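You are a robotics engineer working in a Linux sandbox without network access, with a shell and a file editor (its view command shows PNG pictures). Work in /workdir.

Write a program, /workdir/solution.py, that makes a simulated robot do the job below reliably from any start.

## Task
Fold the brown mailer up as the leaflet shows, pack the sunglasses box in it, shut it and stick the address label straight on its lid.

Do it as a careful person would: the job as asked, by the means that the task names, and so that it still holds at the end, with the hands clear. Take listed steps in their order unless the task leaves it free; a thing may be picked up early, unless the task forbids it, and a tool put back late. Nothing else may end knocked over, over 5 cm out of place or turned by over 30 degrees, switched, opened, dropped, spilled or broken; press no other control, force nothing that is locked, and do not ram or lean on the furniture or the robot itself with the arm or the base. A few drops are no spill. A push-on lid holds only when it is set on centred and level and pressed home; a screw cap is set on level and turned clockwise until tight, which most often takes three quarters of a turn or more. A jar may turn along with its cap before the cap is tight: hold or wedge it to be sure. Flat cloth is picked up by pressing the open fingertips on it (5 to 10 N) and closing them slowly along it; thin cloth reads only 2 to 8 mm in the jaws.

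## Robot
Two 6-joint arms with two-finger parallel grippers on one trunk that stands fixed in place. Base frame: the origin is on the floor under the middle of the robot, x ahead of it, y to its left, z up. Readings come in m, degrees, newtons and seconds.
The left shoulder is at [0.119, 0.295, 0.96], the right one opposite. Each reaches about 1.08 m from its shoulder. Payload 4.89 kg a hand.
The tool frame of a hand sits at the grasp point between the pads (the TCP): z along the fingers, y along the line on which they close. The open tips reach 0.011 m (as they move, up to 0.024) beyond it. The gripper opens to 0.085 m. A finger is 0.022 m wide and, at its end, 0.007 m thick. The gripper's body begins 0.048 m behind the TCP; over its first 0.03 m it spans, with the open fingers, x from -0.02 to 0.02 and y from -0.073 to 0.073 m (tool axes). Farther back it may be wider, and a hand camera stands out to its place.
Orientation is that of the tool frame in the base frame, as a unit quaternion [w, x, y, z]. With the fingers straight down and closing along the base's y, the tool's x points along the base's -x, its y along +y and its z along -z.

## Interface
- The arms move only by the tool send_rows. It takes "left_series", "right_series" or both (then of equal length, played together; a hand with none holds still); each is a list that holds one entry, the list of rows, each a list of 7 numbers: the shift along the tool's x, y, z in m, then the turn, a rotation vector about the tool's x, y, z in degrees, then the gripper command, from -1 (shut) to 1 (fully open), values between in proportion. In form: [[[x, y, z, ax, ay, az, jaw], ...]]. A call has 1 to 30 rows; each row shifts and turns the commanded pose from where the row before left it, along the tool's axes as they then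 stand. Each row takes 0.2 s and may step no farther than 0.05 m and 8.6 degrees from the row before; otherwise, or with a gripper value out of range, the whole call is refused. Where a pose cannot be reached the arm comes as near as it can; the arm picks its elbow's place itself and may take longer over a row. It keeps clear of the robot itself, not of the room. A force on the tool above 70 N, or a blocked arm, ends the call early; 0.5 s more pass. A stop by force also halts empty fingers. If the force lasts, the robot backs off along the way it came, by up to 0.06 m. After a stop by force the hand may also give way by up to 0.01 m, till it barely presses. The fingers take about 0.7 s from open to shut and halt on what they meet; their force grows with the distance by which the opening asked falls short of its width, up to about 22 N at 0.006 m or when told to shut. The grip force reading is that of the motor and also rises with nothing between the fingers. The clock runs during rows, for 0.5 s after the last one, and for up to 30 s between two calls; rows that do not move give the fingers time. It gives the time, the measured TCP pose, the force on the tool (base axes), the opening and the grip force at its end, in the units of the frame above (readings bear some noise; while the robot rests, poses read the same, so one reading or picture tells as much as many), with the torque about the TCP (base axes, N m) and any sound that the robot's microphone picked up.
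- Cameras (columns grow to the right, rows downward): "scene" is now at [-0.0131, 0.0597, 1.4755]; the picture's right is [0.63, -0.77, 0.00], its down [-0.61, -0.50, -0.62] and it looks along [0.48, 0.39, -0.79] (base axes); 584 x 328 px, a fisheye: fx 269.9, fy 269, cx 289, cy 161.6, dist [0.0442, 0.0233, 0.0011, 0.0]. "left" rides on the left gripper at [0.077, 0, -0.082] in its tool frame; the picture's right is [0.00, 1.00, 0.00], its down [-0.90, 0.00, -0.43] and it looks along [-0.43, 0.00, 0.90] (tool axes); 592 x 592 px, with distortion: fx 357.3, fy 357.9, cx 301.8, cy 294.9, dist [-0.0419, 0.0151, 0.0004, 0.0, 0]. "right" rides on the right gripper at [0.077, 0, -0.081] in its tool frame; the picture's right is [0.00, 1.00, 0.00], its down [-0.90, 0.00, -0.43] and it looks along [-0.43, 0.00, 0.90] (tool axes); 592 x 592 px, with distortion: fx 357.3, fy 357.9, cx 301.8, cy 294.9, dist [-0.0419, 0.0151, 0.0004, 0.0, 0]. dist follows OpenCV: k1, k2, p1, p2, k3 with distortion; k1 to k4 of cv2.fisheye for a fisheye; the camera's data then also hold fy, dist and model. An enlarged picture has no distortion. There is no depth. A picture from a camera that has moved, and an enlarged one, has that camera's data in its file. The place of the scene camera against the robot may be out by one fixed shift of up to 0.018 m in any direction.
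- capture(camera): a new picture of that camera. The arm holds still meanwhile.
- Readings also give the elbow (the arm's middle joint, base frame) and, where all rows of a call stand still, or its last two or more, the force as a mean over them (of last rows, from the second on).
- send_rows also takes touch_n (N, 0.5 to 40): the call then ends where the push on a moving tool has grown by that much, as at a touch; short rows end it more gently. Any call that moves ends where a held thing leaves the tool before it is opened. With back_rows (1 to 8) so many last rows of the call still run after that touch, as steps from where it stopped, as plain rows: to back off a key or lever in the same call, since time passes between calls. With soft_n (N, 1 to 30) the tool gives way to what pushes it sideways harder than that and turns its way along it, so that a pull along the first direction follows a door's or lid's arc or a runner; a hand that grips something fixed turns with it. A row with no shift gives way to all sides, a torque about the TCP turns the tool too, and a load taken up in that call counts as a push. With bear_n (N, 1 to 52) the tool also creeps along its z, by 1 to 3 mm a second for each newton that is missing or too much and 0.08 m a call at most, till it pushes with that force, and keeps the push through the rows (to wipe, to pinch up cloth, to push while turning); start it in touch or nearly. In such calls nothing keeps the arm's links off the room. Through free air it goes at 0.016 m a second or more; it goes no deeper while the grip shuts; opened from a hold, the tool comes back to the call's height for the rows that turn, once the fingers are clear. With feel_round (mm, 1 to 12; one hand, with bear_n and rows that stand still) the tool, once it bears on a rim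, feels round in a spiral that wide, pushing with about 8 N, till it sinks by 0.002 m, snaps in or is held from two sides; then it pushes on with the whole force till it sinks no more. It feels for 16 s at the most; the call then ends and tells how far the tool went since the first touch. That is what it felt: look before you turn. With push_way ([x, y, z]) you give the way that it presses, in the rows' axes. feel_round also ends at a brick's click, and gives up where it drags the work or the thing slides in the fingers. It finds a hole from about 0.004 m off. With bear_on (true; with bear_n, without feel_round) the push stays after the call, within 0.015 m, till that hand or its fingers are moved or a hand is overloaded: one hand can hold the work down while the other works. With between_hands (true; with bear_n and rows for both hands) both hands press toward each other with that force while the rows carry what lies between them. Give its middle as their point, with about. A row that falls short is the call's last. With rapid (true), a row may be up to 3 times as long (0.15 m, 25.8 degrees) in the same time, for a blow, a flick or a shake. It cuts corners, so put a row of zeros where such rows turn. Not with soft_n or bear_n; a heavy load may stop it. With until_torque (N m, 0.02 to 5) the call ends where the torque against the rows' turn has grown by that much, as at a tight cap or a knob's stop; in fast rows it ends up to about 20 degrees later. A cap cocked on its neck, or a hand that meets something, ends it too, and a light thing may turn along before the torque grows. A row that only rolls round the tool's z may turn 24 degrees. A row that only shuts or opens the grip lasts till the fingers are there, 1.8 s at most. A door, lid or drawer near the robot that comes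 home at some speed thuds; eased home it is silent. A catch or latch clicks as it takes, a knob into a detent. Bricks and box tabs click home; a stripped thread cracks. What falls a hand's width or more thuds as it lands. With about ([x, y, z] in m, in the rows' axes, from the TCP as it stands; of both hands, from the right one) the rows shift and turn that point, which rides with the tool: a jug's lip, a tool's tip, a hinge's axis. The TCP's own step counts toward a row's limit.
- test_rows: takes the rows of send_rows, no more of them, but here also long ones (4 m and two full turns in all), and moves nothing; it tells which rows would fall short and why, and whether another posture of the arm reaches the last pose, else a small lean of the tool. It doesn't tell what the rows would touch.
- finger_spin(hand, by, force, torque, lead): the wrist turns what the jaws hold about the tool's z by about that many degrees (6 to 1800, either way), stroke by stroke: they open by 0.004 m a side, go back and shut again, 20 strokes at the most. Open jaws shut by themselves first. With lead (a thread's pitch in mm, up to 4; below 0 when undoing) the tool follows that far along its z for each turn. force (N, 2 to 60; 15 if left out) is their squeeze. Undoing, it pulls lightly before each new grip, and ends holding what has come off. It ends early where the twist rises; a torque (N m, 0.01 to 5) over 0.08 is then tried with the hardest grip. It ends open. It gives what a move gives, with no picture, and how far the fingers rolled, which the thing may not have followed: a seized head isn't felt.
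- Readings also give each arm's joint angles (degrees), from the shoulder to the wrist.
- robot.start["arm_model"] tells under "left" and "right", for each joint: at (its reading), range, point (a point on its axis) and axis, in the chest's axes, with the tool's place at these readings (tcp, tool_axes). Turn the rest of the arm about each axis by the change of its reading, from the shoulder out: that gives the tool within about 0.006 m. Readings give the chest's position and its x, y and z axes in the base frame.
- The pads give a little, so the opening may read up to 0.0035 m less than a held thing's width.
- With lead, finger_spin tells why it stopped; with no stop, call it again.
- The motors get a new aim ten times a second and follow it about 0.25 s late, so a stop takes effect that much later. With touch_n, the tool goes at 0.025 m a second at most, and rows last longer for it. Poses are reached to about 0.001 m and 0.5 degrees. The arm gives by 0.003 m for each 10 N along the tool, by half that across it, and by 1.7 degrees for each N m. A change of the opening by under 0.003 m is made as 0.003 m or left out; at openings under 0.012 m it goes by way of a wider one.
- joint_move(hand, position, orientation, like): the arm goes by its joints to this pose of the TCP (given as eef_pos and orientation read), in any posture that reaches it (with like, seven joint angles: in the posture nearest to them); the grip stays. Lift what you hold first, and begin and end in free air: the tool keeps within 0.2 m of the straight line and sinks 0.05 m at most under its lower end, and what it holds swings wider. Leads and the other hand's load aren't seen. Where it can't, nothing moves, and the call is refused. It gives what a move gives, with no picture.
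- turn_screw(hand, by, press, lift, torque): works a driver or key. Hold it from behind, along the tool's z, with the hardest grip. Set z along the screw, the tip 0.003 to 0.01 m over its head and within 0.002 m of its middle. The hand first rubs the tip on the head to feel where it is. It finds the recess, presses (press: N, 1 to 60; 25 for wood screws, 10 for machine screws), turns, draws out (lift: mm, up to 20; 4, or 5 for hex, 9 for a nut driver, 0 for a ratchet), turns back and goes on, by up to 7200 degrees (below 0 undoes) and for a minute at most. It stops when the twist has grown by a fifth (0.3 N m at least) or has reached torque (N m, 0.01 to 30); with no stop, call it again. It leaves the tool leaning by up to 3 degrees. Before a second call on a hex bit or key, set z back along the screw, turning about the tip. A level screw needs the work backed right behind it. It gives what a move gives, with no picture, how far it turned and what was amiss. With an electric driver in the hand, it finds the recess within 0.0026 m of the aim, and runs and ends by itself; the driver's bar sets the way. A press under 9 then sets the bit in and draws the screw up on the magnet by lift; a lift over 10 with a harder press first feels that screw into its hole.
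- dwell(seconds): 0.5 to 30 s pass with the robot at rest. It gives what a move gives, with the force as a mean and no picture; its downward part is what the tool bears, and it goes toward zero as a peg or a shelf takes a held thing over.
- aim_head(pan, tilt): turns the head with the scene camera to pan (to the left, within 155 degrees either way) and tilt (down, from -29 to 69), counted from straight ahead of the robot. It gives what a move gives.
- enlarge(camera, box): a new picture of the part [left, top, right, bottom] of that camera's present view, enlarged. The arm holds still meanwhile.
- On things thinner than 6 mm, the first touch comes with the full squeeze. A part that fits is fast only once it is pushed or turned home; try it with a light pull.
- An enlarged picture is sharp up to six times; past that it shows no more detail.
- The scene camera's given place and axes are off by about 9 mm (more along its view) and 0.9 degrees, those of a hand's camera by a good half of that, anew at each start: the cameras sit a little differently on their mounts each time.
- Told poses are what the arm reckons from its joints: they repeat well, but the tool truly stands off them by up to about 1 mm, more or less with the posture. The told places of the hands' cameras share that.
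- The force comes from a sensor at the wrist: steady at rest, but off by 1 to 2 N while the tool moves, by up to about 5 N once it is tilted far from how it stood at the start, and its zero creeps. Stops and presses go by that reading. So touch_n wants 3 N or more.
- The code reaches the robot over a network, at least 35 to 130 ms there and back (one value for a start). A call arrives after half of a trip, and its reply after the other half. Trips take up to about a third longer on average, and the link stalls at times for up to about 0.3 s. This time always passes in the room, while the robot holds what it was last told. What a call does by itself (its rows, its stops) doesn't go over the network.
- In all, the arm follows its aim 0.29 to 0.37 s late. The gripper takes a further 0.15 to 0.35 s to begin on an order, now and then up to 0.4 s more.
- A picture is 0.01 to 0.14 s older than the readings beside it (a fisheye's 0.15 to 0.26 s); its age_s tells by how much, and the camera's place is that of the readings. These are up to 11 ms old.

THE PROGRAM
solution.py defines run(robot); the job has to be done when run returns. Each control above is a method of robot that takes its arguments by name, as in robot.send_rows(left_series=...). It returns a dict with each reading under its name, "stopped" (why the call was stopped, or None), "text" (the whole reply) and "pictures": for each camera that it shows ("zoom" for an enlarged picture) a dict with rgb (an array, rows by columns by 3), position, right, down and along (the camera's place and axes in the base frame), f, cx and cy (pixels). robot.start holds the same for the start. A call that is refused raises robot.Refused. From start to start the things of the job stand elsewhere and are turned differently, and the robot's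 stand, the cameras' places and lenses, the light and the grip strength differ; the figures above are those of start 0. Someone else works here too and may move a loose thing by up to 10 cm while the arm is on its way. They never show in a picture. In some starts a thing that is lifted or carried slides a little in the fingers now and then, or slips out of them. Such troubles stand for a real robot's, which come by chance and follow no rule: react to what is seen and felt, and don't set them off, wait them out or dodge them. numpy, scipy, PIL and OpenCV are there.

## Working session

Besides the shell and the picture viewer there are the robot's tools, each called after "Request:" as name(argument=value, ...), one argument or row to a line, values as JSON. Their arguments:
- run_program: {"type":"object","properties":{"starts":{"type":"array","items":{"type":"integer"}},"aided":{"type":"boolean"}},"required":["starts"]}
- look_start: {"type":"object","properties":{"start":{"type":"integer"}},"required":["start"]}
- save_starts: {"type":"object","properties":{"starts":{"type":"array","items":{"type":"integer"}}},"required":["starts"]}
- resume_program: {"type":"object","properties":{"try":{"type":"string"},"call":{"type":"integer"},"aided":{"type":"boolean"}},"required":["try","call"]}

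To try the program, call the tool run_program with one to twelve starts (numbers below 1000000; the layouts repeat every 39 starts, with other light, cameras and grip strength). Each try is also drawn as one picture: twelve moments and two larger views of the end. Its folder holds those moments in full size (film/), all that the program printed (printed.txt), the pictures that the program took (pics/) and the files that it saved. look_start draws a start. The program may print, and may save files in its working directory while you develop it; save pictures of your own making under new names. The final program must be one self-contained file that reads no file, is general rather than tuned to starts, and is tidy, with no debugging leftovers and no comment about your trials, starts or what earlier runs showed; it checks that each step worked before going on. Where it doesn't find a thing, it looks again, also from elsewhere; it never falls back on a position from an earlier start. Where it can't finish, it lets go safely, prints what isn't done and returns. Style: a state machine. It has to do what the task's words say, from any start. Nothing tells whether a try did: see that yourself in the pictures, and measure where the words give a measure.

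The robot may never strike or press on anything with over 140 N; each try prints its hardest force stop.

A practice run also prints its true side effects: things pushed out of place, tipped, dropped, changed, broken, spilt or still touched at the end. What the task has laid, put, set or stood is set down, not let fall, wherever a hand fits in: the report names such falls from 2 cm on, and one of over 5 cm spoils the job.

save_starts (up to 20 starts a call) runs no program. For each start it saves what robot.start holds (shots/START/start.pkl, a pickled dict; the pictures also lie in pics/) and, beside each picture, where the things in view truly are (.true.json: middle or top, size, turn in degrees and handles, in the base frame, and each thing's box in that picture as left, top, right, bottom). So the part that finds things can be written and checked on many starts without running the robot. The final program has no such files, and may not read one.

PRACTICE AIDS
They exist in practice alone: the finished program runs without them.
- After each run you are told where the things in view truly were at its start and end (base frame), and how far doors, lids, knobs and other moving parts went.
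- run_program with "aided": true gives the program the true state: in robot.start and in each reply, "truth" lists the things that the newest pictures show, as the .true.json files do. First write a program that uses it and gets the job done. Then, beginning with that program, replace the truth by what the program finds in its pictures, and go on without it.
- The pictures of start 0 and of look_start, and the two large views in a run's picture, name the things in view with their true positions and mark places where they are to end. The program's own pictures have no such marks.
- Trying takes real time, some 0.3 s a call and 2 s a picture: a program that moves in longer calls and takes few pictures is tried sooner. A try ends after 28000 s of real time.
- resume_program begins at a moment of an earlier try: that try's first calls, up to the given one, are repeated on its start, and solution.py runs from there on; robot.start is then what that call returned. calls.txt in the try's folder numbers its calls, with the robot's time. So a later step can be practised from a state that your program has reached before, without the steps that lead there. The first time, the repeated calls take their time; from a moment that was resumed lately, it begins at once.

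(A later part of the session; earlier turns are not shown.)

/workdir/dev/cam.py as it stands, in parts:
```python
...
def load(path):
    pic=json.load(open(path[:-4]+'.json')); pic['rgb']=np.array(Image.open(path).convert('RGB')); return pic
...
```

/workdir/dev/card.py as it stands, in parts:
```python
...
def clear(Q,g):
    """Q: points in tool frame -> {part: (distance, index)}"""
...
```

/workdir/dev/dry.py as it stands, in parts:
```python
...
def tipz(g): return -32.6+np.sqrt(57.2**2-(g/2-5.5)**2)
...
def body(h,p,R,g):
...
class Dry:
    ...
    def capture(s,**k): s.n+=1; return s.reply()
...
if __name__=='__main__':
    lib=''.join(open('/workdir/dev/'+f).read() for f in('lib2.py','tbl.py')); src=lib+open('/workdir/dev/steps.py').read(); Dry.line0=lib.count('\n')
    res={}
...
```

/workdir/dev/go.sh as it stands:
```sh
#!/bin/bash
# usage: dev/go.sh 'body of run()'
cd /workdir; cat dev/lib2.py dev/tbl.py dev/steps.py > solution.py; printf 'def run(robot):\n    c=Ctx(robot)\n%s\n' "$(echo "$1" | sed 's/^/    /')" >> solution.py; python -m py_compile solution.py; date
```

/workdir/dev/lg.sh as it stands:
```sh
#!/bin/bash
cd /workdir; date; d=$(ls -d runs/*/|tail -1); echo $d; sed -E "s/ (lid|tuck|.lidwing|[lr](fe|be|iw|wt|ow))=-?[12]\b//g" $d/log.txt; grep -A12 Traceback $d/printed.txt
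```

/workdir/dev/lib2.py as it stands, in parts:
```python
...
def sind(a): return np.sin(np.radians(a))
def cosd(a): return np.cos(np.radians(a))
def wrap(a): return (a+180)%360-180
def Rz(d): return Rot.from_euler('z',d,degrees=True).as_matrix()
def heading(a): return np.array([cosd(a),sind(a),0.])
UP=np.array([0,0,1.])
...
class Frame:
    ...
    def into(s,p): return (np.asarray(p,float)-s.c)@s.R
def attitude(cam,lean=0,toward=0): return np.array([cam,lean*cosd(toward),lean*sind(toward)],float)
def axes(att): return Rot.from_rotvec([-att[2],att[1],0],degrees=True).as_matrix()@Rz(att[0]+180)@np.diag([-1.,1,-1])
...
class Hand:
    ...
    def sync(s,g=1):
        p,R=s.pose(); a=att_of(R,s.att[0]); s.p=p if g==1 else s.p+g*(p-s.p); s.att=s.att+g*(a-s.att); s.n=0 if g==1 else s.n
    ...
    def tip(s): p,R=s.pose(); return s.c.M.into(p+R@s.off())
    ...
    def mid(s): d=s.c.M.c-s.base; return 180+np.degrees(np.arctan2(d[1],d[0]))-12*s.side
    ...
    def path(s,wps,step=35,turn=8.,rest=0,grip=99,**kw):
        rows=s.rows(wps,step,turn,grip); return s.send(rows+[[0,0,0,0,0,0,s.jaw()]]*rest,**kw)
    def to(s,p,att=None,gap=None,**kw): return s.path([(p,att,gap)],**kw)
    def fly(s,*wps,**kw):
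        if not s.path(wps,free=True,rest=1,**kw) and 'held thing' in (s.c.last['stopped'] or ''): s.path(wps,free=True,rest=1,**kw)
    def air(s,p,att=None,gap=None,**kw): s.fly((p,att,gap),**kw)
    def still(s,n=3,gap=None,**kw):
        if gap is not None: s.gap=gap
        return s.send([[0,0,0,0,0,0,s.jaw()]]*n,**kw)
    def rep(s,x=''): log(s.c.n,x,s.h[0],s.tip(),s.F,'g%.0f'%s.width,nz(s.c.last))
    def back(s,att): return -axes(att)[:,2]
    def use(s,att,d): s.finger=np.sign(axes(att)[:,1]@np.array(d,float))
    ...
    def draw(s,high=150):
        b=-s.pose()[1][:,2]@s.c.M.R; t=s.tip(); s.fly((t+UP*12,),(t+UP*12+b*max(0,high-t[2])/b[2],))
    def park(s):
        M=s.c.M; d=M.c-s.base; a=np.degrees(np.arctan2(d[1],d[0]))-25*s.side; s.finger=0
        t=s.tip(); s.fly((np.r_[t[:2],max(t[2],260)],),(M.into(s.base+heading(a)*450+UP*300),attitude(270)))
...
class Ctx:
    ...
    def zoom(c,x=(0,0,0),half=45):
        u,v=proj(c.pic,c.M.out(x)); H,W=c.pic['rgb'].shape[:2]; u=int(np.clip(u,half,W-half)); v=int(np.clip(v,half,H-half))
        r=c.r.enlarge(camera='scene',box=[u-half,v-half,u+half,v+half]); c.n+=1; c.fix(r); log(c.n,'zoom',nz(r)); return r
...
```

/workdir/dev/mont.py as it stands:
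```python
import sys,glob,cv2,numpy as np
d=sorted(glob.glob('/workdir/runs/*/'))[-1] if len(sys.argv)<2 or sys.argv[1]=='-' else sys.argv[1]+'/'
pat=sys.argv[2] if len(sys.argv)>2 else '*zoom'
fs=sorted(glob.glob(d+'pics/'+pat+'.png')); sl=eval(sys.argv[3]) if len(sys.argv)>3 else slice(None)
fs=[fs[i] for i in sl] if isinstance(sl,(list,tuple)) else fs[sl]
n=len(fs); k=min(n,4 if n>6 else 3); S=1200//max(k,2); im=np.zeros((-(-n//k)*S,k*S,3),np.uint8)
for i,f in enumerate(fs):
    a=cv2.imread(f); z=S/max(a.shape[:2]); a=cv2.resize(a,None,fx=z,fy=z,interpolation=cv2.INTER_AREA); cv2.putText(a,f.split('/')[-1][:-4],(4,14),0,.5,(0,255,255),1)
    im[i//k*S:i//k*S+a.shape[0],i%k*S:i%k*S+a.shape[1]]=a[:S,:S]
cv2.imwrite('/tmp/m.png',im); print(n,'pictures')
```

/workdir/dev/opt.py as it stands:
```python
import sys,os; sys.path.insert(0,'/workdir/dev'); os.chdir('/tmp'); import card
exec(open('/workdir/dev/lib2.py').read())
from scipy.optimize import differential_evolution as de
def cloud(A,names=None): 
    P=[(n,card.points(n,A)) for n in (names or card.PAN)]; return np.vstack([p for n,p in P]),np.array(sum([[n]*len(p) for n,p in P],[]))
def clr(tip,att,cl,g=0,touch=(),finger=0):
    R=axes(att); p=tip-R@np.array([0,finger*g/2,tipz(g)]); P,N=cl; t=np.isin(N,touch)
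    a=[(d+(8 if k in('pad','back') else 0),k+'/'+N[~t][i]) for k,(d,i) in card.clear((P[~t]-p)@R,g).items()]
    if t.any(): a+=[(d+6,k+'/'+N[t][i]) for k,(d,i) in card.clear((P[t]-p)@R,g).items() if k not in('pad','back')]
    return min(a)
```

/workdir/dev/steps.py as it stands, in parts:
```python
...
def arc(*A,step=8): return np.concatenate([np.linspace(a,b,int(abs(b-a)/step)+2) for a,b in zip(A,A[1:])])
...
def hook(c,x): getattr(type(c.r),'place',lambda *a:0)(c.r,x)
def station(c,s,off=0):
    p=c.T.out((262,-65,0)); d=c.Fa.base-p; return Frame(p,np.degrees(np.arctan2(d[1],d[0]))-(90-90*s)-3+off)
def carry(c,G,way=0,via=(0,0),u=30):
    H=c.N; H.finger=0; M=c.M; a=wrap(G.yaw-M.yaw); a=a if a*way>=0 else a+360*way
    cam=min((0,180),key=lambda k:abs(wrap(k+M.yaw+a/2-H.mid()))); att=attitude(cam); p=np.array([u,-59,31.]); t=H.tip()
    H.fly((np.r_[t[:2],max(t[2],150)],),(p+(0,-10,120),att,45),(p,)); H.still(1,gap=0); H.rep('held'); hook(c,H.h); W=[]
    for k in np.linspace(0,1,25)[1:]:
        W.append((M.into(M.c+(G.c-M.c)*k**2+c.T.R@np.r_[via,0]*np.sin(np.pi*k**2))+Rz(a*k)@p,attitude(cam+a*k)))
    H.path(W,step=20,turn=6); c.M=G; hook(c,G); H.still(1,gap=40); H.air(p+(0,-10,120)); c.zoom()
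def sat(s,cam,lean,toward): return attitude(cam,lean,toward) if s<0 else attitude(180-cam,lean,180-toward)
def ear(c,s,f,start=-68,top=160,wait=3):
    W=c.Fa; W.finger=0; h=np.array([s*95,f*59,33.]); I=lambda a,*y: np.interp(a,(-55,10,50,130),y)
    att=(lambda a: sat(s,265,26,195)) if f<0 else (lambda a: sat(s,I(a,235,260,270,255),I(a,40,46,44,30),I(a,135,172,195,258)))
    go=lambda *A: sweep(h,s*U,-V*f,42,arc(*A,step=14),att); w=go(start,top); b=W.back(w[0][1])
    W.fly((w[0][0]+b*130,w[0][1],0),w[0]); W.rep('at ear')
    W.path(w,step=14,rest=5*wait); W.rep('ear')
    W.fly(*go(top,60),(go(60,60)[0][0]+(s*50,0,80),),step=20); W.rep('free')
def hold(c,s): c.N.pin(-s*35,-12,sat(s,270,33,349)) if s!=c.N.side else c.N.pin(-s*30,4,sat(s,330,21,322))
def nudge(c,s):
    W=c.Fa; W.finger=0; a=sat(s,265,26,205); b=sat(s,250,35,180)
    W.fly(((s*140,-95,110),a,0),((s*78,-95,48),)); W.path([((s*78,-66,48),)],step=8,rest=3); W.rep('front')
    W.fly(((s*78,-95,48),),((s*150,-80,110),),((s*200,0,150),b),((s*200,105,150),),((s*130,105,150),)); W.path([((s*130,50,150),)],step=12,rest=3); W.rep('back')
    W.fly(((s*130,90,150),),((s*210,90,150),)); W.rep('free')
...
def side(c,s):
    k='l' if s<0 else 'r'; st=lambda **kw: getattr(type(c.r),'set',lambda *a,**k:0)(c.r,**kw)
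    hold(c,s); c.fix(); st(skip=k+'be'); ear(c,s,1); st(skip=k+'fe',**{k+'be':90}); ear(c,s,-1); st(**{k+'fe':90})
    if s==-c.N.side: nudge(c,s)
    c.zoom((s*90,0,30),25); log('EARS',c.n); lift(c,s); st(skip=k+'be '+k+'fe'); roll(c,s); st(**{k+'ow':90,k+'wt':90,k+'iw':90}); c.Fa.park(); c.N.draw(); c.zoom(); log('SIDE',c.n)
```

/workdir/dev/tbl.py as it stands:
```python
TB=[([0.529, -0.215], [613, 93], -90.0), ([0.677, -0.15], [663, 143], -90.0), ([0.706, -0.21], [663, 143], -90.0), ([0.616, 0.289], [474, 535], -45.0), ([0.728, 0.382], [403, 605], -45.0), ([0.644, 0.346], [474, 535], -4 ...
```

```bash
cd /workdir
python - <<'E'
s=open('dev/steps.py').read()
a=s.index('def carry('); b=s.index('def sat(')
s=s[:a]+'''def grab(c,s,u=48):
    H=c.N; H.finger=0; att=sat(s,0,14,0); p=np.array([-s*u,-59,29.]); t=H.tip(); b=H.back(att)
    H.fly((np.r_[t[:2],max(t[2],150)],),(p+b*120-V*10,att,40),(p+b*45,),(p,)); H.still(1,gap=0); H.rep('held'); c.grip=p,att
def carry(c,G,way=0,via=(0,0)):
    H=c.N; M=c.M; a=wrap(G.yaw-M.yaw); a=a if a*way>=0 else a+360*way; p,att=c.grip; hook(c,H.h); W=[]
    for k in np.linspace(0,1,25)[1:]:
        W.append((M.into(M.c+(G.c-M.c)*k**2+c.T.R@np.r_[via,0]*np.sin(np.pi*k**2))+Rz(a*k)@p,np.r_[att[0]+a*k,Rz(a*k)[:2,:2]@att[1:]]))
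    H.path(W,step=20,turn=6); c.M=G; hook(c,G)
def letgo(c):
    H=c.N; p,att=c.grip; b=H.back(att); H.to(H.tip()+UP*1); H.still(1,gap=30); H.fly((p+b*45,),(p+b*120-V*10,))
'''+s[b:]
import re
s=re.sub(r"def hold\(c,s\):.*\n","def hold(c,s): c.N.still(8,bear_n=15,bear_on=True,push_way=-UP); c.N.rep('hold')\n",s)
s=s.replace("c.Fa.park(); c.N.draw(); c.zoom()","c.Fa.park(); letgo(c); c.zoom()")
s=s.replace("    if s==-c.N.side: nudge(c,s)\n","    if s==-c.N.side: nudge(c,s)\n").replace("""    W.fly(((s*140,-95,110),a,0),((s*78,-95,48),)); W.path([((s*78,-66,48),)],step=8,rest=3); W.rep('front')
    W.fly(((s*78,-95,48),),((s*150,-80,110),),((s*200,0,150),b),""","""    W.fly(((s*200,0,150),b),""")
s=s.replace("I(a,235,260,270,255),I(a,40,46,44,30),I(a,135,172,195,258)","I(a,250,260,270,255),I(a,44,46,44,30),I(a,160,176,195,258)")
s=s.replace("def station(c,s,off=0):\n","def station(c,s):\n    off=14 if s==c.N.side==-1 else 0\n")
open('dev/steps.py','w').write(s)
E
python dev/dry.py "s=c.N.side; c.M=station(c,-s); d.place(c.M); o='r' if s<0 else 'l'; d.set(bw=90,fw=90,**{o+k:90 for k in('ow','wt','iw','fe','be')}); grab(c,s); carry(c,station(c,s),way=s,via=(30*s,0)); side(c,s)"; grep -n "" dev/steps.py | sed -n '58,104p' | cut -c1-50 | grep def
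```

```text
calls 36 time 106
grab:62r pad/fw -2(8,2,4+); link/fw -1(8,2,31+)
carry:67r card-label 8(2,4); pad/fw -2(4,8,2+); link/fw -1(8,4,31+)
hold:78r pad/fw -2(2,31,4+); link/fw -1(2,4,31+)
ear:76l link/rwing 6(2,31,4+); link/fw 7(8,2,31+); slab 38(31)
ear:77l link/fw 7(8,2,31+)
roll:93l arms 19(2,4,8+)
roll:95l arms 24(2,4,31+)
letgo:69r pad/fw -2(2,31,4+); link/fw -1(2,4,31+)
grab:62l pad/fw -2(17,11,35+); link/fw -1(17,11,35+)
carry:67l pad/fw -2(17,35,11+); link/fw -1(17,35,11+); card-label 7(11,35,17+)
hold:78l pad/fw -2(35,17,11+); link/fw -1(35,17,11+)
ear:76r link/lwing 6(35,22,11+); link/fw 7(35,22,17+); reach 6(17)
ear:77r link/fw 7(35,22,17+); reach 6(17)
roll:93r arms 19(35,22,11+); reach 4(17)
roll:95r arms 24(35,17,22+); reach 6(17)
letgo:69l pad/fw -2(35,17,11+); link/fw -1(35,17,11+)
side:103r reach -29(17,11); arms 35(17)
roll:98r reach 1(17)
60:def grab(c,s,u=48):
63:def carry(c,G,way=0,via=(0,0)):
68:def letgo(c):
70:def sat(s,cam,lean,toward): return attitude(cam
71:def ear(c,s,f,start=-68,top=160,wait=3):
78:def hold(c,s): c.N.still(8,bear_n=15,bear_on=Tr
79:def nudge(c,s):
83:def lift(c,s):
90:def roll(c,s):
99:def side(c,s):
```

```bash
cd /workdir && dev/go.sh "c.T=Frame((613,93),-90); s=1
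grab(c,s); carry(c,station(c,s),way=s,via=(30*s,0)); c.zoom(); log('CARRIED',c.n); side(c,s)"
```

```text
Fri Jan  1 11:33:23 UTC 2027
```

Request:
resume_program(
  try="029_start2",
  call=147,
  aided=true,
)

```text
start 2: the program ran to its end; ended at 497 s after 36 calls; force stops 0; side effects: none; picture: runs/030_start2/film.png
truly, at the start (base frame, m): brown mailer middle [0.529, -0.215, 0.741], turned -86.0 degrees; sunglasses box middle [0.608, -0.525, 0.758], turned -19.0 degrees; brown mailer inside top [0.533, -0.215, 0.743], turned -86.0 degrees; address label middle [0.771, -0.518, 0.815], turned -73.0 degrees; brown mailer right front ear middle [0.448, -0.341, 0.741], turned to -0.0 degrees (shut 90.0, open 0.0); brown mailer right inner wall middle [0.542, -0.414, 0.741], turned to 0.0 degrees (shut 90.0, open 0.0); brown mailer right wall top middle [0.539, -0.38, 0.741], turned to 0.0 degrees (shut 90.0, open 0.0); brown mailer right outer wall middle [0.537, -0.345, 0.741], turned to -0.0 degrees (shut 90.0, open 0.0); brown mailer left wall top middle [0.519, -0.05, 0.741], turned to 0.0 degrees (shut 90.0, open 0.0); brown mailer left inner wall middle [0.517, -0.016, 0.741], turned to 0.0 degrees (shut 90.0, open 0.0); brown mailer left outer wall middle [0.521, -0.085, 0.741], turned to -0.0 degrees (shut 90.0, open 0.0); brown mailer left back ear middle [0.611, -0.089, 0.741], turned to 0.0 degrees (shut 90.0, open 0.0); ear grip middle [0.613, 0.093, 0.764], turned -90.0 degrees; brow pad middle [0.543, 0.093, 0.754], turned -90.0 degrees; brown mailer left front ear middle [0.433, -0.1, 0.741], turned to -0.0 degrees (shut 90.0, open 0.0); side shield middle [0.686, 0.093, 0.772], turned -90.0 degrees
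truly, at the end (base frame, m): brown mailer middle [0.55, -0.169, 0.741], turned 126.0 degrees; sunglasses box middle [0.608, -0.525, 0.758], turned -19.0 degrees; brown mailer inside top [0.547, -0.171, 0.743], turned 126.0 degrees; address label middle [0.771, -0.518, 0.815], turned -73.0 degrees; brown mailer left wall top middle [0.606, -0.245, 0.804], turned to 92.8 degrees (shut 90.0, open 0.0); brown mailer left lid wing middle [0.57, -0.291, 0.863], turned to 10.3 degrees (shut 90.0, open 0.0); brown mailer left inner wall middle [0.604, -0.242, 0.773], turned to 86.5 degrees (shut 90.0, open 0.0); brown mailer left outer wall middle [0.608, -0.248, 0.773], turned to 89.6 degrees (shut 90.0, open 0.0); brown mailer front wall middle [0.597, -0.134, 0.773], turned to 90.1 degrees (shut 90.0, open 0.0); brown mailer lid middle [0.501, -0.205, 0.862], turned to 0.1 degrees (shut 90.0, open 0.0); brown mailer tuck flap middle [0.501, -0.205, 0.947], turned to 1.0 degrees (shut 90.0, open 0.0); brown mailer back wall middle [0.502, -0.204, 0.773], turned to 89.4 degrees (shut 90.0, open 0.0); brown mailer right wall top middle [0.493, -0.092, 0.805], turned to 84.5 degrees (shut 90.0, open 0.0); brown mailer right front ear middle [0.519, -0.073, 0.772], turned to 89.5 degrees (shut 90.0, open 0.0); brown mailer right inner wall middle [0.495, -0.095, 0.774], turned to 94.8 degrees (shut 90.0, open 0.0); brown mailer right outer wall middle [0.491, -0.089, 0.773], turned to 89.6 degrees (shut 90.0, open 0.0)
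truly, parts that move: brown mailer right front ear turns from 90 (shut) to 0 (open) degrees: -0 at the start, -33.7 to 157.5 on the way, 89.5 at the end; brown mailer right inner wall turns from 90 (shut) to 0 (open) degrees: 0 at the start, 0 to 100.1 on the way, 94.8 at the end; brown mailer right wall top turns from 90 (shut) to 0 (open) degrees: 0 at the start, 0 to 99 on the way, 84.5 at the end; brown mailer right outer wall turns from 90 (shut) to 0 (open) degrees: -0 at the start, -0 to 90.4 on the way, 89.6 at the end; brown mailer left wall top turns from 90 (shut) to 0 (open) degrees: 0 at the start, 0 to 98.2 on the way, 92.8 at the end; brown mailer left inner wall turns from 90 (shut) to 0 (open) degrees: 0 at the start, 0 to 110.5 on the way, 86.5 at the end; brown mailer left outer wall turns from 90 (shut) to 0 (open) degrees: -0 at the start, -0 to 90.4 on the way, 89.6 at the end; brown mailer left back ear turns from 90 (shut) to 0 (open) degrees: 0 at the start, 0 to 90.1 on the way, 89.5 at the end
```

```bash
cd /workdir && dev/lg.sh
```

```text
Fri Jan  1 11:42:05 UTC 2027
runs/030_start2/
3 held r [-48.3 -58.5  26.8] [-0.  -0.7 -0.7] g3 bw=88 fw=91 lbe=90 lfe=90 liw=86 llidwing=10 low=90 lwt=93 rfe=-34
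  moved [0. 0.] 0.35747303605268144
6 zoom bw=88 fw=90 lbe=90 lfe=90 liw=86 llidwing=10 low=90 lwt=93 rfe=-34
CARRIED 6
7 hold r [-48.4 -59.2  27. ] [ 2.   4.5 14.5] g3 bw=88 fw=90 lbe=90 lfe=90 liw=86 llidwing=10 low=90 lwt=93 rfe=-34
  moved [0. 0.] -1.0
9 at ear l [ 98.6 101.2  34.4] [ 2.4 -1.5 -1.1] g0 bw=88 fw=90 lbe=90 lfe=90 liw=86 low=90 lwt=93 rbe=-39
11 ear l [59.1 32.9 33.9] [ 0.6 -2.1 -0.4] g0 bw=89 fw=90 lbe=90 lfe=90 liw=86 low=90 lwt=93 rbe=158 rfe=-34
12 free l [177.6  28.5 112.8] [ 1.1 -1.3 -0.9] g0 bw=89 fw=90 lbe=90 lfe=90 liw=86 low=90 lwt=93 rbe=91
13 at ear l [ 100.5 -102.2   33.1] [ 1.4 -1.  -0.6] g0 bw=89 fw=90 lbe=90 lfe=90 liw=86 low=90 lwt=93 rbe=91 rfe=-34
15 ear l [ 60.7 -31.1  33.6] [ 1.2 -0.2 -0.8] g0 bw=89 fw=90 lbe=90 lfe=90 liw=86 low=90 lwt=93 rbe=91 rfe=158
16 free l [177.4 -28.5 112.5] [-0.2 -1.1 -1. ] g0 bw=89 fw=90 lbe=90 lfe=90 liw=86 llidwing=10 low=90 lwt=93 rfe=90
17 zoom bw=89 fw=90 lbe=90 lfe=90 liw=86 llidwing=10 low=90 lwt=93 rfe=90
EARS 17
19 lifted l [108.4 -14.8 115.4] [ 2.3 -1.4 -1. ] g0 fw=90 lbe=90 lfe=90 liw=86 low=90 lwt=93 rbe=91 rfe=90 riw=6 row=84 rwt=7
20 broken l [ 57.6 -14.9  77.6] [ 2.8 -0.4  1.2] g0 fw=90 lbe=90 lfe=90 liw=86 low=90 lwt=93 rbe=91 rfe=90 riw=11 row=90 rwt=71
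21 free l [199.7 -14.6 115.2] [ 0.9 -1.4 -0.6] g0 bw=89 fw=90 lbe=90 lfe=90 liw=86 llidwing=10 low=90 lwt=93 row=48 rwt=36
22 start l [189.5 -11.8  35.3] [ 2.5 -2.  -0.8] g56 fw=90 lbe=90 lfe=90 liw=86 low=90 lwt=93 rbe=91 rfe=90 row=48 rwt=36
23 over l [101.  -11.9  48.7] [ 0.5 -1.   2. ] g56 fw=90 lbe=90 lfe=90 liw=86 low=90 lwt=93 rbe=91 rfe=90 riw=11 row=90 rwt=99
24 down l [101.1 -11.9  23.3] [ 0.2 -0.4 -0.8] g14 fw=90 lbe=90 lfe=90 liw=86 low=90 lwt=93 rbe=90 rfe=90 riw=100 row=90 rwt=80
  ! 25 ['heard: click, click']
25 pinched l [ 95.  -11.9  23.7] [-1.1 -0.9 -0.5] g10 fw=90 lbe=90 lfe=90 liw=86 low=90 lwt=93 rbe=90 rfe=90 riw=100 row=90 rwt=80
30 home l [92.6 -4.7 66.8] [ 0.9 -0.1 17.7] g0 fw=90 lbe=90 lfe=90 liw=86 low=90 lwt=93 rbe=90 rfe=90 riw=95 row=90 rwt=84
36 zoom bw=89 fw=90 lbe=90 lfe=90 liw=86 llidwing=10 low=90 lwt=93 rfe=90 rwt=84
SIDE 36
```

```bash
cd /workdir
cat >> dev/steps.py <<'E'
def tuck(c,s,top=102):
    W=c.Fa; W.finger=0; P=lambda u,a,g: ((s*u,59-33*sind(a),179+33*cosd(a)),sat(s,180+a,90,180) if False else sat(s,180-a,90,180),g)
    W.fly(((s*220,20,230),sat(s,180,50,180),50),P(130,0,50),P(60,0,50)); W.still(1,gap=0); W.rep('tuck held')
    W.path([P(60,a,0) for a in arc(0,top)],turn=6,rest=3); W.rep('creased')
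    W.path([P(60,a,0) for a in arc(top,60)],turn=6); W.still(1,gap=36); W.fly(P(150,60,36),((s*220,20,220),sat(s,180,70,180))); W.rep('free')
def wing(c,s,tops=(165,),wait=4):
    W=c.Fa; att=sat(s,180,70,180); W.use(att,-V)
    def P(a):
        r=np.interp(a,(90,130),(46,42)); u=91+r*cosd(a)+1.5*sind(a); v=59-r*sind(a)+1.5*cosd(a)+np.interp(a,(0,45,80,100),(13.5,7,7,0))
        return (s*u,v,118),att,np.interp(a,(105,125),(50,61.5-v))
    W.fly(((s*200,90,150),att,50),((s*137,90,118),))
    W.path([P(a) for a in arc(0,90)],step=8,rest=2); W.rep('wing 90')
    for top in tops:
        W.path([P(a) for a in arc(90,top)],step=8,grip=5,rest=5); W.rep('squeezed'); c.zoom((s*70,59,120),20); W.still(5*wait)
        W.path([P(a) for a in arc(top,70)],step=8,grip=5,rest=3); W.rep('rest'); c.zoom((s*70,59,120),20)
    W.fly(((s*200,30,150),)); W.finger=0
E
sed -i 's/sat(s,180+a,90,180) if False else //' dev/steps.py
python dev/dry.py "
for s in (c.N.side,-c.N.side):
  c.M=station(c,s); d.place(c.M); d.set(skip='tuck lwing rwing',bw=90,fw=90,**{o+k:90 for o in 'lr' for k in('ow','wt','iw','fe','be')}); grab(c,s)
  if s==c.N.side: d.set(skip='tuck'); tuck(c,s); d.set(skip='lwing rwing',tuck=57)
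  wing(c,s); c.Fa.park(); letgo(c); d.set(tuck=0)"; grep -n "" dev/steps.py | sed -n '104,130p' | cut -c1-50 
```

```text
calls 37 time 98
grab:62r pad/fw -2(4,8,2+); link/fw -1(4,8,2+); link/lid 4(2,8,31+); pad/lid -0(4,8,31+); back/lid -3(2,31,8+)
tuck:107l body/rwing 4(2,31,8+); link/rwing -1(2,8,31+)
tuck:108l body/rwing 4(2,31,8+); link/rwing -1(2,8,31+)
wing:114l slab -3(31,2,8+)
wing:115l slab -2(31,2,8)
wing:117l pad/lid 1(2,4,31+); link/lid 0(2,4,31+)
wing:118l pad/lid 1(2,4,8+); link/lid 0(2,4,31+)
wing:119l slab 26(31,2)
letgo:69r pad/fw -2(4,8,2+); link/fw -1(4,8,2+)
grab:62l pad/fw -2(22,11,17+); link/fw -1(11,22,17+)
tuck:107r body/lwing 4(11,22,35+); link/lwing -1(22,17,35+)
tuck:108r body/lwing 4(11,22,35+); link/lwing -1(22,17,35+)
wing:117r pad/lid 1(22,11,17+); link/lid 0(22,11,17+)
wing:118r pad/lid 1(22,11,17+); link/lid 0(22,11,17+)
letgo:69l pad/fw -2(22,11,17+); link/fw -1(22,11,17+)
104:def tuck(c,s,top=102):
105:    W=c.Fa; W.finger=0; P=lambda u,a,g: ((s*u,
106:    W.fly(((s*220,20,230),sat(s,180,50,180),50
107:    W.path([P(60,a,0) for a in arc(0,top)],tur
108:    W.path([P(60,a,0) for a in arc(top,60)],tu
109:def wing(c,s,tops=(165,),wait=4):
110:    W=c.Fa; att=sat(s,180,70,180); W.use(att,-
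111:    def P(a):
112:        r=np.interp(a,(90,130),(46,42)); u=91+
113:        return (s*u,v,118),att,np.interp(a,(10
114:    W.fly(((s*200,90,150),att,50),((s*137,90,1
115:    W.path([P(a) for a in arc(0,90)],step=8,re
116:    for top in tops:
117:        W.path([P(a) for a in arc(90,top)],ste
118:        W.path([P(a) for a in arc(top,70)],ste
119:    W.fly(((s*200,30,150),)); W.finger=0
```

```bash
cd /workdir && sed -i 's/att=sat(s,180,70,180); W.use(att,-V)/att=sat(s,180,55,180); W.use(att,-V)/; s/u=91+r\*cosd(a)/u=87.3+np.interp(a,(0,60),(0,6.3))+r*cosd(a)/; s/return (s\*u,v,118),att/return (s*u,v,116),att/; s/((s\*137,90,118),)/((s*133,90,116),)/; s/def tuck(c,s,top=102)/def tuck(c,s,top=98)/' dev/steps.py
python dev/dry.py "
for s in (c.N.side,-c.N.side):
  c.M=station(c,s); d.place(c.M); d.set(skip='tuck lwing rwing',bw=90,fw=90,**{o+k:90 for o in 'lr' for k in('ow','wt','iw','fe','be')}); grab(c,s)
  if s==c.N.side: d.set(skip='tuck'); tuck(c,s); d.set(skip='lwing rwing',tuck=57)
  wing(c,s); c.Fa.park(); letgo(c); d.set(tuck=0)" | grep -v "^grab\|^letgo"
dev/go.sh "c.T=Frame((613,93),-90); s=1
grab(c,s); hold(c,s); tuck(c,s); c.zoom((0,40,190),30); log('TUCK',c.n); wing(c,s,(150,160,168)); c.Fa.park(); letgo(c); c.zoom(); log('WING',c.n)
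s=-1; grab(c,s); carry(c,station(c,s),way=-1); hold(c,s); wing(c,s,(165,)); c.Fa.park(); letgo(c); c.zoom((0,40,120),40)"
```

```text
calls 37 time 97
tuck:107l body/rwing 6(2,31,8+); link/rwing 4(31,2,8+)
tuck:108l body/rwing 6(2,31,8+); link/rwing 4(31,2,8+)
wing:117l link/lid -1(2,31,4+); pad/lid 1(4,8,31+)
wing:118l pad/lid 1(4,8,31+); link/lid -1(4,8,31+)
tuck:107r body/lwing 6(35,22,11+); link/lwing 4(22,35,17+)
tuck:108r body/lwing 6(35,22,11+); link/lwing 4(22,35,17+)
wing:117r link/lid -1(35,11,22+); pad/lid 1(17,35,11+)
wing:118r pad/lid 1(17,22,35+); link/lid -1(22,17,35+)
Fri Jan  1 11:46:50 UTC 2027
```

Request:
resume_program(
  try="030_start2",
  call=183,
  aided=true,
)

```text
start 2: the program ran to its end; ended at 657 s after 55 calls; force stops 0; side effects: none; picture: runs/031_start2/film.png
truly, at the start (base frame, m): brown mailer middle [0.529, -0.215, 0.741], turned -86.0 degrees; sunglasses box middle [0.608, -0.525, 0.758], turned -19.0 degrees; brown mailer inside top [0.533, -0.215, 0.743], turned -86.0 degrees; address label middle [0.771, -0.518, 0.815], turned -73.0 degrees; brown mailer right front ear middle [0.448, -0.341, 0.741], turned to -0.0 degrees (shut 90.0, open 0.0); brown mailer right inner wall middle [0.542, -0.414, 0.741], turned to 0.0 degrees (shut 90.0, open 0.0); brown mailer right wall top middle [0.539, -0.38, 0.741], turned to 0.0 degrees (shut 90.0, open 0.0); brown mailer right outer wall middle [0.537, -0.345, 0.741], turned to -0.0 degrees (shut 90.0, open 0.0); brown mailer left wall top middle [0.519, -0.05, 0.741], turned to 0.0 degrees (shut 90.0, open 0.0); brown mailer left inner wall middle [0.517, -0.016, 0.741], turned to 0.0 degrees (shut 90.0, open 0.0); brown mailer left outer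 wall middle [0.521, -0.085, 0.741], turned to -0.0 degrees (shut 90.0, open 0.0); brown mailer left back ear middle [0.611, -0.089, 0.741], turned to 0.0 degrees (shut 90.0, open 0.0); ear grip middle [0.613, 0.093, 0.764], turned -90.0 degrees; brow pad middle [0.543, 0.093, 0.754], turned -90.0 degrees; brown mailer left front ear middle [0.433, -0.1, 0.741], turned to -0.0 degrees (shut 90.0, open 0.0); side shield middle [0.686, 0.093, 0.772], turned -90.0 degrees
truly, at the end (base frame, m): brown mailer middle [0.562, -0.159, 0.741], turned 5.0 degrees; sunglasses box middle [0.608, -0.525, 0.758], turned -19.0 degrees; brown mailer inside top [0.562, -0.155, 0.743], turned 5.0 degrees; brown mailer right lid wing middle [0.65, -0.119, 0.861], turned to 80.9 degrees (shut 90.0, open 0.0); brown mailer right wall top middle [0.657, -0.15, 0.805], turned to 84.5 degrees (shut 90.0, open 0.0); brown mailer right front ear middle [0.66, -0.182, 0.771], turned to 89.5 degrees (shut 90.0, open 0.0); brown mailer right inner wall middle [0.653, -0.151, 0.774], turned to 94.8 degrees (shut 90.0, open 0.0); brown mailer right outer wall middle [0.661, -0.15, 0.773], turned to 89.6 degrees (shut 90.0, open 0.0); brown mailer tuck flap middle [0.559, -0.126, 0.94], turned to 39.7 degrees (shut 90.0, open 0.0); brown mailer front wall middle [0.568, -0.217, 0.773], turned to 91.1 degrees (shut 90.0, open 0.0); brown mailer lid middle [0.558, -0.104, 0.862], turned to 2.5 degrees (shut 90.0, open 0.0); brown mailer back wall middle [0.557, -0.1, 0.773], turned to 90.7 degrees (shut 90.0, open 0.0); brown mailer left wall top middle [0.468, -0.167, 0.804], turned to 92.7 degrees (shut 90.0, open 0.0); brown mailer left inner wall middle [0.471, -0.167, 0.773], turned to 86.6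 degrees (shut 90.0, open 0.0); brown mailer left outer wall middle [0.464, -0.168, 0.773], turned to 89.6 degrees (shut 90.0, open 0.0); brown mailer left lid wing middle [0.449, -0.119, 0.862], turned to 11.7 degrees (shut 90.0, open 0.0)
truly, parts that move: brown mailer right front ear turns from 90 (shut) to 0 (open) degrees: -0 at the start, -33.7 to 157.5 on the way, 89.5 at the end; brown mailer right inner wall turns from 90 (shut) to 0 (open) degrees: 0 at the start, 0 to 100.1 on the way, 94.8 at the end; brown mailer right wall top turns from 90 (shut) to 0 (open) degrees: 0 at the start, 0 to 99 on the way, 84.5 at the end; brown mailer right outer wall turns from 90 (shut) to 0 (open) degrees: -0 at the start, -0 to 90.4 on the way, 89.6 at the end; brown mailer left wall top turns from 90 (shut) to 0 (open) degrees: 0 at the start, 0 to 92.9 on the way, 92.7 at the end; brown mailer left inner wall turns from 90 (shut) to 0 (open) degrees: 0 at the start, 0 to 86.6 on the way, 86.6 at the end; brown mailer left outer wall turns from 90 (shut) to 0 (open) degrees: -0 at the start, -0 to 89.6 on the way, 89.6 at the end; brown mailer left back ear turns from 90 (shut) to 0 (open) degrees: 0 at the start, 0 to 89.5 on the way, 89.5 at the end
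```

```bash
cd /workdir && sed -i 's#sed -E "s/#sed -E "s/ ([lr](fe|be|iw|wt|ow))=(8[4-9]|9[0-5])\\b//g; s/#' dev/lg.sh && dev/lg.sh && python dev/mont.py
```

```text
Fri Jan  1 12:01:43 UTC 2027
runs/031_start2/
3 held r [-46.8 -58.9  26.8] [0.3 0.9 0.1] g3 bw=89 fw=90 llidwing=10
4 hold r [-47.3 -59.7  27. ] [ 2.8  4.  14.5] g3 bw=89 fw=90 llidwing=10
6 tuck held l [ 58.6  60.2 212.4] [ 6.2 -2.8  1.9] g3 bw=90 fw=90 llidwing=10
7 creased l [ 59.   25.2 175. ] [-1.9 -5.   1.2] g3 bw=89 fw=90 tuck=97
10 free l [220.7  18.9 220.2] [ 2.7 -2.4 -1.8] g36 bw=89 fw=90 llidwing=10
11 zoom bw=89 fw=90 llidwing=10
TUCK 11
13 wing 90 l [ 95.7  16.4 115.8] [ 3.9 -0.8 -1.6] g50 fw=91 lid=3 rlidwing=87
14 squeezed l [ 58.4  36.6 115.6] [ 3.3 -2.5 -1.1] g26 fw=90 rlidwing=145 tuck=50
15 zoom fw=90 rlidwing=145 tuck=50
17 rest l [111.6  22.9 115.8] [ 2.1 -2.  -1.1] g50 fw=90 rlidwing=84
18 zoom fw=90 rlidwing=84
19 squeezed l [ 55.5  42.6 115.7] [ 2.5 -2.  -0.1] g18 fw=90 rlidwing=158 tuck=50
20 zoom fw=90 rlidwing=158 tuck=50
22 rest l [110.8  23.  115.8] [ 2.1 -1.7 -1.1] g50 fw=90 rlidwing=94
23 zoom fw=90 rlidwing=94
24 squeezed l [ 53.7  48.5 115.6] [ 3.6 -2.5 -1.3] g11 fw=90 rlidwing=168 tuck=50
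25 zoom fw=90 rlidwing=168 tuck=50
27 rest l [110.8  23.6 115.2] [ 2.1 -2.7 -0.5] g50 fw=90 rlidwing=100
28 zoom fw=90 rlidwing=100
34 zoom bw=90 fw=90 llidwing=10 rlidwing=100 tuck=50
WING 34
37 held r [ 47.4 -59.3  27. ] [0.6 0.6 0.7] g3 bw=90 fw=90 rlidwing=100
  ! 40 ['right hand out of reach, approached as far as the arm can: row 27 (row 27: joint 6 at its end (1 is at the shoulder); short by 0.001 m and 4.0 degrees']
  stop: 40 
41 hold r [74.5 26.5 34.9] [ 1.8 -0.8 13.9] g3 bw=90 fw=91 rlidwing=100
43 wing 90 l [-95.3  17.  115.9] [-2.8  2.4 -1. ] g50 bw=90 fw=91 llidwing=10 rlidwing=100
44 squeezed l [-54.5  47.3 115.9] [-4.9  2.1 -0.7] g15 bw=91 fw=91 llidwing=10 lid=6 rlidwing=100 tuck=50
  moved [-3.2 12.4] 57.35747303605268
45 zoom bw=91 fw=91 llidwing=10 lid=6 rlidwing=100 tuck=50
48 rest l [-109.8   24.2  116.4] [ 0.6  5.5 -1. ] g49 fw=91 llidwing=23 rlidwing=81
  moved [-1.3 -4.9] 5.0
49 zoom fw=91 llidwing=23 rlidwing=81
  moved [7.7 3.8] -4.0
55 zoom bw=91 fw=91 rlidwing=81 tuck=40
```

```bash
cd /workdir
cat > /tmp/t.py <<'E'
import sys,json,glob,pickle; sys.path.insert(0,'/workdir/dev')
from opt import *
from dry import body
tb=pickle.load(open('/workdir/dev/tb.pkl','rb'))
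def truth(n):
    T={}
    for f in glob.glob(f'/workdir/shots/{n}/pics/*.true.json'):
        j=json.load(open(f)); j=j if isinstance(j,list) else j.get('things',j)
        for t in j: T[t['name']]=t
    return T
T=truth(2); print(T['sunglasses box'],T['address label'])
out=[]
for n in tb:
    T=truth(n)
    if 'sunglasses box' not in T: continue
    t=T['sunglasses box']; p=np.array(t['centre'])*1000; h='left' if tb[n][1]>-60 else 'right'
    r=[body(hh,(p+UP*25)/1000,axes(attitude(0)),54)[2]['reach'] for hh in (h,'left' if h=='right' else 'right')]
    d=p[:2]-(60,420 if h=='left' else -420)
    out.append((round(r[0]),round(r[1]),n,h[0],round(wrap(2*(t['yaw']-np.degrees(np.arctan2(d[1],d[0]))))/2)))
print(sorted(out)[:14])
A=dict(bw=90,fw=90,**{o+k:90 for o in 'lr' for k in('ow','wt','iw','fe','be')},lwing=94,rwing=94)
for lid,tk in((0,50),(0,0),(-15,50)):
  cl=cloud({**A,'lid':lid,'tuck':tk},[k for k in card.PAN if k!='base'])
  for depth in(12,18):
    R_=[]
    for v in range(-10,16,2):
      for l in range(0,22,2):
        att=attitude(0,l,270); b=-axes(att)[:,2]; c=np.array([0,v,3+18*cosd(l)+27*sind(l)])
        R=axes(att); p=c+b*(18-depth)-R[:,2]*tipz(54); P,N=cl
        R_.append((*min((round(d,1),k+'/'+N[i]) for k,(d,i) in card.clear((P-p)@R,60).items()),v,l))
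    print(lid,tk,depth,sorted(R_)[-3:])
E
python /tmp/t.py
```

```text
{'name': 'sunglasses box', 'centre': [0.608, -0.525, 0.758], 'size': [0.155, 0.054, 0.036], 'yaw': -19.0, 'tilt': 0, 'foot_top_z': [0.74, 0.776]} {'name': 'address label', 'centre': [0.771, -0.518, 0.815], 'size': [0.1, 0.1, 0.0], 'yaw': -73.0, 'tilt': 0, 'foot_top_z': [0.814, 0.816]}
[(-44, -58, 14, 'l', 62), (-23, -111, 33, 'l', 66), (-9, -107, 5, 'l', -7), (-6, -45, 7, 'l', -78), (1, -88, 11, 'l', -48), (13, -37, 26, 'l', 55), (22, -27, 35, 'l', 65), (44, -59, 9, 'l', -51), (52, -19, 37, 'l', 57), (53, -67, 20, 'l', -74), (61, -29, 16, 'l', 18), (63, -45, 38, 'l', 33), (75, 14, 24, 'l', -5), (80, -15, 21, 'l', -69)]
0 50 12 [(np.float64(-1.5), 'link/fw', 8, 16), (np.float64(-1.5), 'link/lid', 6, 12), (np.float64(-0.7), 'link/lid', 8, 14)]
0 50 18 [(np.float64(-3.4), 'link/fw', 6, 10), (np.float64(-3.3), 'wrist/tuck', 0, 8), (np.float64(-2.7), 'link/fw', 2, 10)]
0 0 12 [(np.float64(-1.5), 'link/fw', 8, 16), (np.float64(-1.5), 'link/lid', 6, 12), (np.float64(-0.7), 'link/lid', 8, 14)]
0 0 18 [(np.float64(-2.7), 'link/fw', 0, 8), (np.float64(-2.7), 'link/fw', 2, 10), (np.float64(-2.7), 'link/lid', 2, 8)]
-15 50 12 [(np.float64(1.5), 'link/lid', 4, 6), (np.float64(2.2), 'link/fw', 8, 10), (np.float64(2.7), 'link/fw', 6, 8)]
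-15 50 18 [(np.float64(-0.6), 'link/fw', 2, 6), (np.float64(-0.5), 'link/lid', 2, 4), (np.float64(-0.1), 'link/fw', 0, 4)]
```

```bash
cd /workdir && cat >> dev/steps.py <<'E'
def station3(c):
    p=c.T.out((320,40,0)); d=c.N.base-p; return Frame(p,np.degrees(np.arctan2(d[1],d[0]))+90)
def pack(c,B):
    H=c.N; H.finger=0; M=c.M; p=M.into(B.c); a=wrap(B.yaw-M.yaw); cam=min((a,a+180),key=lambda k:abs(wrap(k+M.yaw-H.mid())))
    H.fly((np.r_[H.tip()[:2],260],),(p+UP*200,attitude(cam),80),(p+UP*22,)); H.still(1,gap=0); H.gap=54; H.sync(); H.rep('teal'); H.jaw=lambda:-1.
    cam2=min((0,180),key=lambda k:abs(wrap(k+M.yaw-H.mid()))); att=attitude(cam2,13,270); b=H.back(att)
    P=lambda v,z: (np.array([0,v,z+18*cosd(13)+27*sind(13)])+b*4,att)
    H.fly((p+UP*130,),(np.array([H.side*150,-90,140]),att),P(-90,90),P(-24,72),step=30); H.rep('above'); c.zoom((0,0,60),30)
    H.path([P(-20,55),P(2,20),P(7,3.5)],step=6,rest=2); H.rep('down'); c.zoom((0,0,60),30)
    del H.jaw; H.still(3,gap=62); H.rep('open'); H.fly(P(0,25),P(-24,72),P(-60,130),step=15); c.zoom((0,0,60),30)
def brace(c):
    W=c.Fa; s=W.side; W.finger=0; att=sat(s,180,30,180); p=np.array([s*103,0,66.]); b=W.back(att)
    W.fly((p+b*150,att,0),(p+b*15,)); W.to(p-UP*8,step=3,touch_n=5); W.still(8,bear_n=15,bear_on=True,push_way=-UP); W.rep('brace')
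def corner(phi,theta,d1,d2):
    e=lambda a: np.array([0,-sind(a),cosd(a)]); n=lambda a: np.array([0,cosd(a),sind(a)]); K=np.array([0,59,64.2])+114.9*e(phi)
    return K-d1*e(phi)+1.5*n(phi),K+d2*e(phi+theta)+1.5*n(phi+theta)
def close(c,top=116):
    H=c.N; cam=90-90*H.side; A=lambda l: attitude(cam,l,90); H.use(A(0),V)
    def S(*a):
        p,q=corner(*a); d=q-p; return p,A(np.degrees(np.arctan2(d[2],-d[1]))),np.linalg.norm(d)
    def push(phi,l,g=0,d1=30):
        p=corner(phi,0,d1,0)[0]; R=axes(A(l)); y=R[:,1]*-H.finger; n=np.array([0,cosd(phi),sind(phi)])
        return p+n*max(0,-(y@n)*(7 if g<10 else 0),(y@n)*7),A(l),g
    H.fly(((0,-60,300),),((0,95,290),A(20),0),push(-12,28)); H.rep('behind')
    H.path([push(a,np.interp(a,(0,48),(30,45))) for a in arc(-12,48,step=5)],step=8,rest=2); H.rep('lid 48'); c.zoom((0,0,90),30)
    w=S(48,40,30,42); H.path([push(48,45,w[2]),w],grip=15)
    H.path([S(48,t,30,np.interp(t,(70,100),(42,32))) for t in arc(40,top,step=6)],grip=4,rest=3); H.rep('tucked'); c.zoom((0,0,90),30)
    H.path([S(a,top,30,32) for a in arc(48,69,step=3)],rest=2); H.rep('entered'); c.zoom((0,0,90),30)
    w=S(69,top,30,32); H.path([(w[0],w[1],55),push(69,0,55)],grip=6,turn=6,rest=1); H.rep('released')
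    H.path([push(a,0,55) for a in arc(69,89,step=3)],rest=2); H.rep('shut')
    H.still(8,bear_n=12); H.rep('pressed'); c.zoom((0,0,60),30); H.air(H.tip()+UP*80); H.rep('off'); c.zoom((0,0,60),30); H.finger=0
def peek(c,Lb):
    H=c.N; H.finger=0; M=c.M; p=M.into(Lb.c); a=wrap(Lb.yaw-M.yaw)
    for dist,z,lean in((190,120,60),(130,90,70)):
        H.air(p+heading(a+270)*dist+UP*z,attitude(a+270-90*H.side,lean,a+270),40); c.r.capture(camera=H.h); c.r.enlarge(camera=H.h,box=[150,80,450,380]); c.n+=2
E
python dev/dry.py "
s=c.N.side; c.M=station(c,s); d.place(c.M); d.set(bw=90,fw=90,tuck=50,lwing=94,rwing=94,**{o+k:90 for o in 'lr' for k in('ow','wt','iw','fe','be')}); grab(c,s); carry(c,station3(c),way=-s); letgo(c); grab(c,-s); d.set(skip='lwing rwing'); wing(c,-s); c.Fa.park(); letgo(c); d.set()
pack(c,Frame(c.T.out((600,-20,0)),c.T.yaw+70)); brace(c); d.set(skip='lid tuck lwing rwing'); close(c); c.Fa.draw(); c.Fa.park(); peek(c,Frame(c.T.out((610,158,0)),c.T.yaw+17))" | grep -v "^grab\|^letgo"; grep -n "" dev/steps.py | sed -n '120,160p' | cut -c1-50
```

```text
calls 61 time 145
carry:67r pad/fw -2(31,4,8+); link/lwing -1(4,8,2+)
wing:117l link/lid -1(2,8,31+); pad/lid 1(8,2,31+)
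wing:118l pad/lid 1(8,4,2+); link/lid -1(8,4,2+)
pack:124r wall -26(8,31,2+); label -9(2,8,31+); teal -18(31,4,2+)
pack:127r teal 4(2,8,31+); wall -26(8,31,2+); link/tuck 7(8,4,2+)
pack:128r arm/card 8(31,8,2+); wrist/tuck 6(31,8,2+); cam/lwing 6(31,8,4+)
pack:129r cam/lwing 6(31,8,4+); link/lid -2(31,8,2+); wrist/tuck 6(31,8,2+); arm/card 8(31,8,2+); link/fw 1(8,4,2+); link/tuck -5(31,4,2+)
brace:132l pad/low -2(8,4,31+); pad/lwt -4(4,8,2+); back/low 1(8,4,31+)
close:148r pad/fw -2(31,4,2+)
peek:154r wall -127(31,8,2+); label -13(8,2,4+)
close:143r reach -30(8,4)
close:144r reach -18(8)
carry:67l pad/fw -2(22,17,11+); link/rwing -1(17,11,35+)
wing:114r wall -117(17,22,11+); reach -7(17,11)
wing:115r wall -75(17,22,11+); reach -3(17)
wing:117r wall -11(17,22); link/lid -1(35,22,17+); pad/lid 1(22,11,17+); reach -7(17,11)
wing:118r wall -24(17,22,11); pad/lid 1(22,11,17+); link/lid -1(22,11,35+); reach -7(17,11)
wing:119r wall -80(17,22,11+)
<module>:-122r wall -80(17,22,11+)
pack:124l label -9(11,22,17+); teal -18(35,17,11+); reach -14(11,35)
pack:127l teal 4(22,11,17+); link/tuck -6(17,22,11+); pad/rwing -2(22,17,11); back/lid -5(22,11,35); body/tuck -12(17,35,22+); pad/lid -5(11,35,17+); link/lid -5(11,35); reach 2(11); back/rwing -3(17); link/rwing -5(17)
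pack:128l arm/card 8(17,22,11+); wrist/tuck 6(11,17,22+); cam/rwing 6(17,22,11+)
pack:129l cam/rwing 6(17,22,11+); link/lid -2(11,22,17+); wrist/tuck 6(11,17,22+); arm/card 8(17,22,11+); link/fw 1(17,35,22+); link/tuck -5(11,35,22+)
brace:132r wall 2(17,22); pad/row -2(35,22,11+); pad/rwt -4(11,17,35+); back/row 1(35,22,11+)
close:148l pad/fw -2(35,22,11+)
<module>:-121r wall 5(17,22)
peek:154l wall -71(17,22,35+); self 5(35,22,11+); roll -5(35,22,11+); label -13(22,17,35+); reach -36(11,35)
close:143l reach -46(11,35)
close:144l reach -35(11,35)
close:145l reach -5(11)
120:def station3(c):
121:    p=c.T.out((320,40,0)); d=c.N.base-p; retur
122:def pack(c,B):
123:    H=c.N; H.finger=0; M=c.M; p=M.into(B.c); a
124:    H.fly((np.r_[H.tip()[:2],260],),(p+UP*200,
125:    cam2=min((0,180),key=lambda k:abs(wrap(k+M
126:    P=lambda v,z: (np.array([0,v,z+18*cosd(13)
127:    H.fly((p+UP*130,),(np.array([H.side*150,-9
128:    H.path([P(-20,55),P(2,20),P(7,3.5)],step=6
129:    del H.jaw; H.still(3,gap=62); H.rep('open'
130:def brace(c):
131:    W=c.Fa; s=W.side; W.finger=0; att=sat(s,18
132:    W.fly((p+b*150,att,0),(p+b*15,)); W.to(p-U
133:def corner(phi,theta,d1,d2):
134:    e=lambda a: np.array([0,-sind(a),cosd(a)])
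135:    return K-d1*e(phi)+1.5*n(phi),K+d2*e(phi+t
136:def close(c,top=116):
137:    H=c.N; cam=90-90*H.side; A=lambda l: attit
138:    def S(*a):
139:        p,q=corner(*a); d=q-p; return p,A(np.d
140:    def push(phi,l,g=0,d1=30):
141:        p=corner(phi,0,d1,0)[0]; R=axes(A(l));
142:        return p+n*max(0,-(y@n)*(7 if g<10 els
143:    H.fly(((0,-60,300),),((0,95,290),A(20),0),
144:    H.path([push(a,np.interp(a,(0,48),(30,45))
145:    w=S(48,40,30,42); H.path([push(48,45,w[2])
146:    H.path([S(48,t,30,np.interp(t,(70,100),(42
147:    H.path([S(a,top,30,32) for a in arc(48,69,
148:    w=S(69,top,30,32); H.path([(w[0],w[1],55),
149:    H.path([push(a,0,55) for a in arc(69,89,st
150:    H.still(8,bear_n=12); H.rep('pressed'); c.
151:def peek(c,Lb):
152:    H=c.N; H.finger=0; M=c.M; p=M.into(Lb.c); 
153:    for dist,z,lean in((190,120,60),(130,90,70
154:        H.air(p+heading(a+270)*dist+UP*z,attit
```

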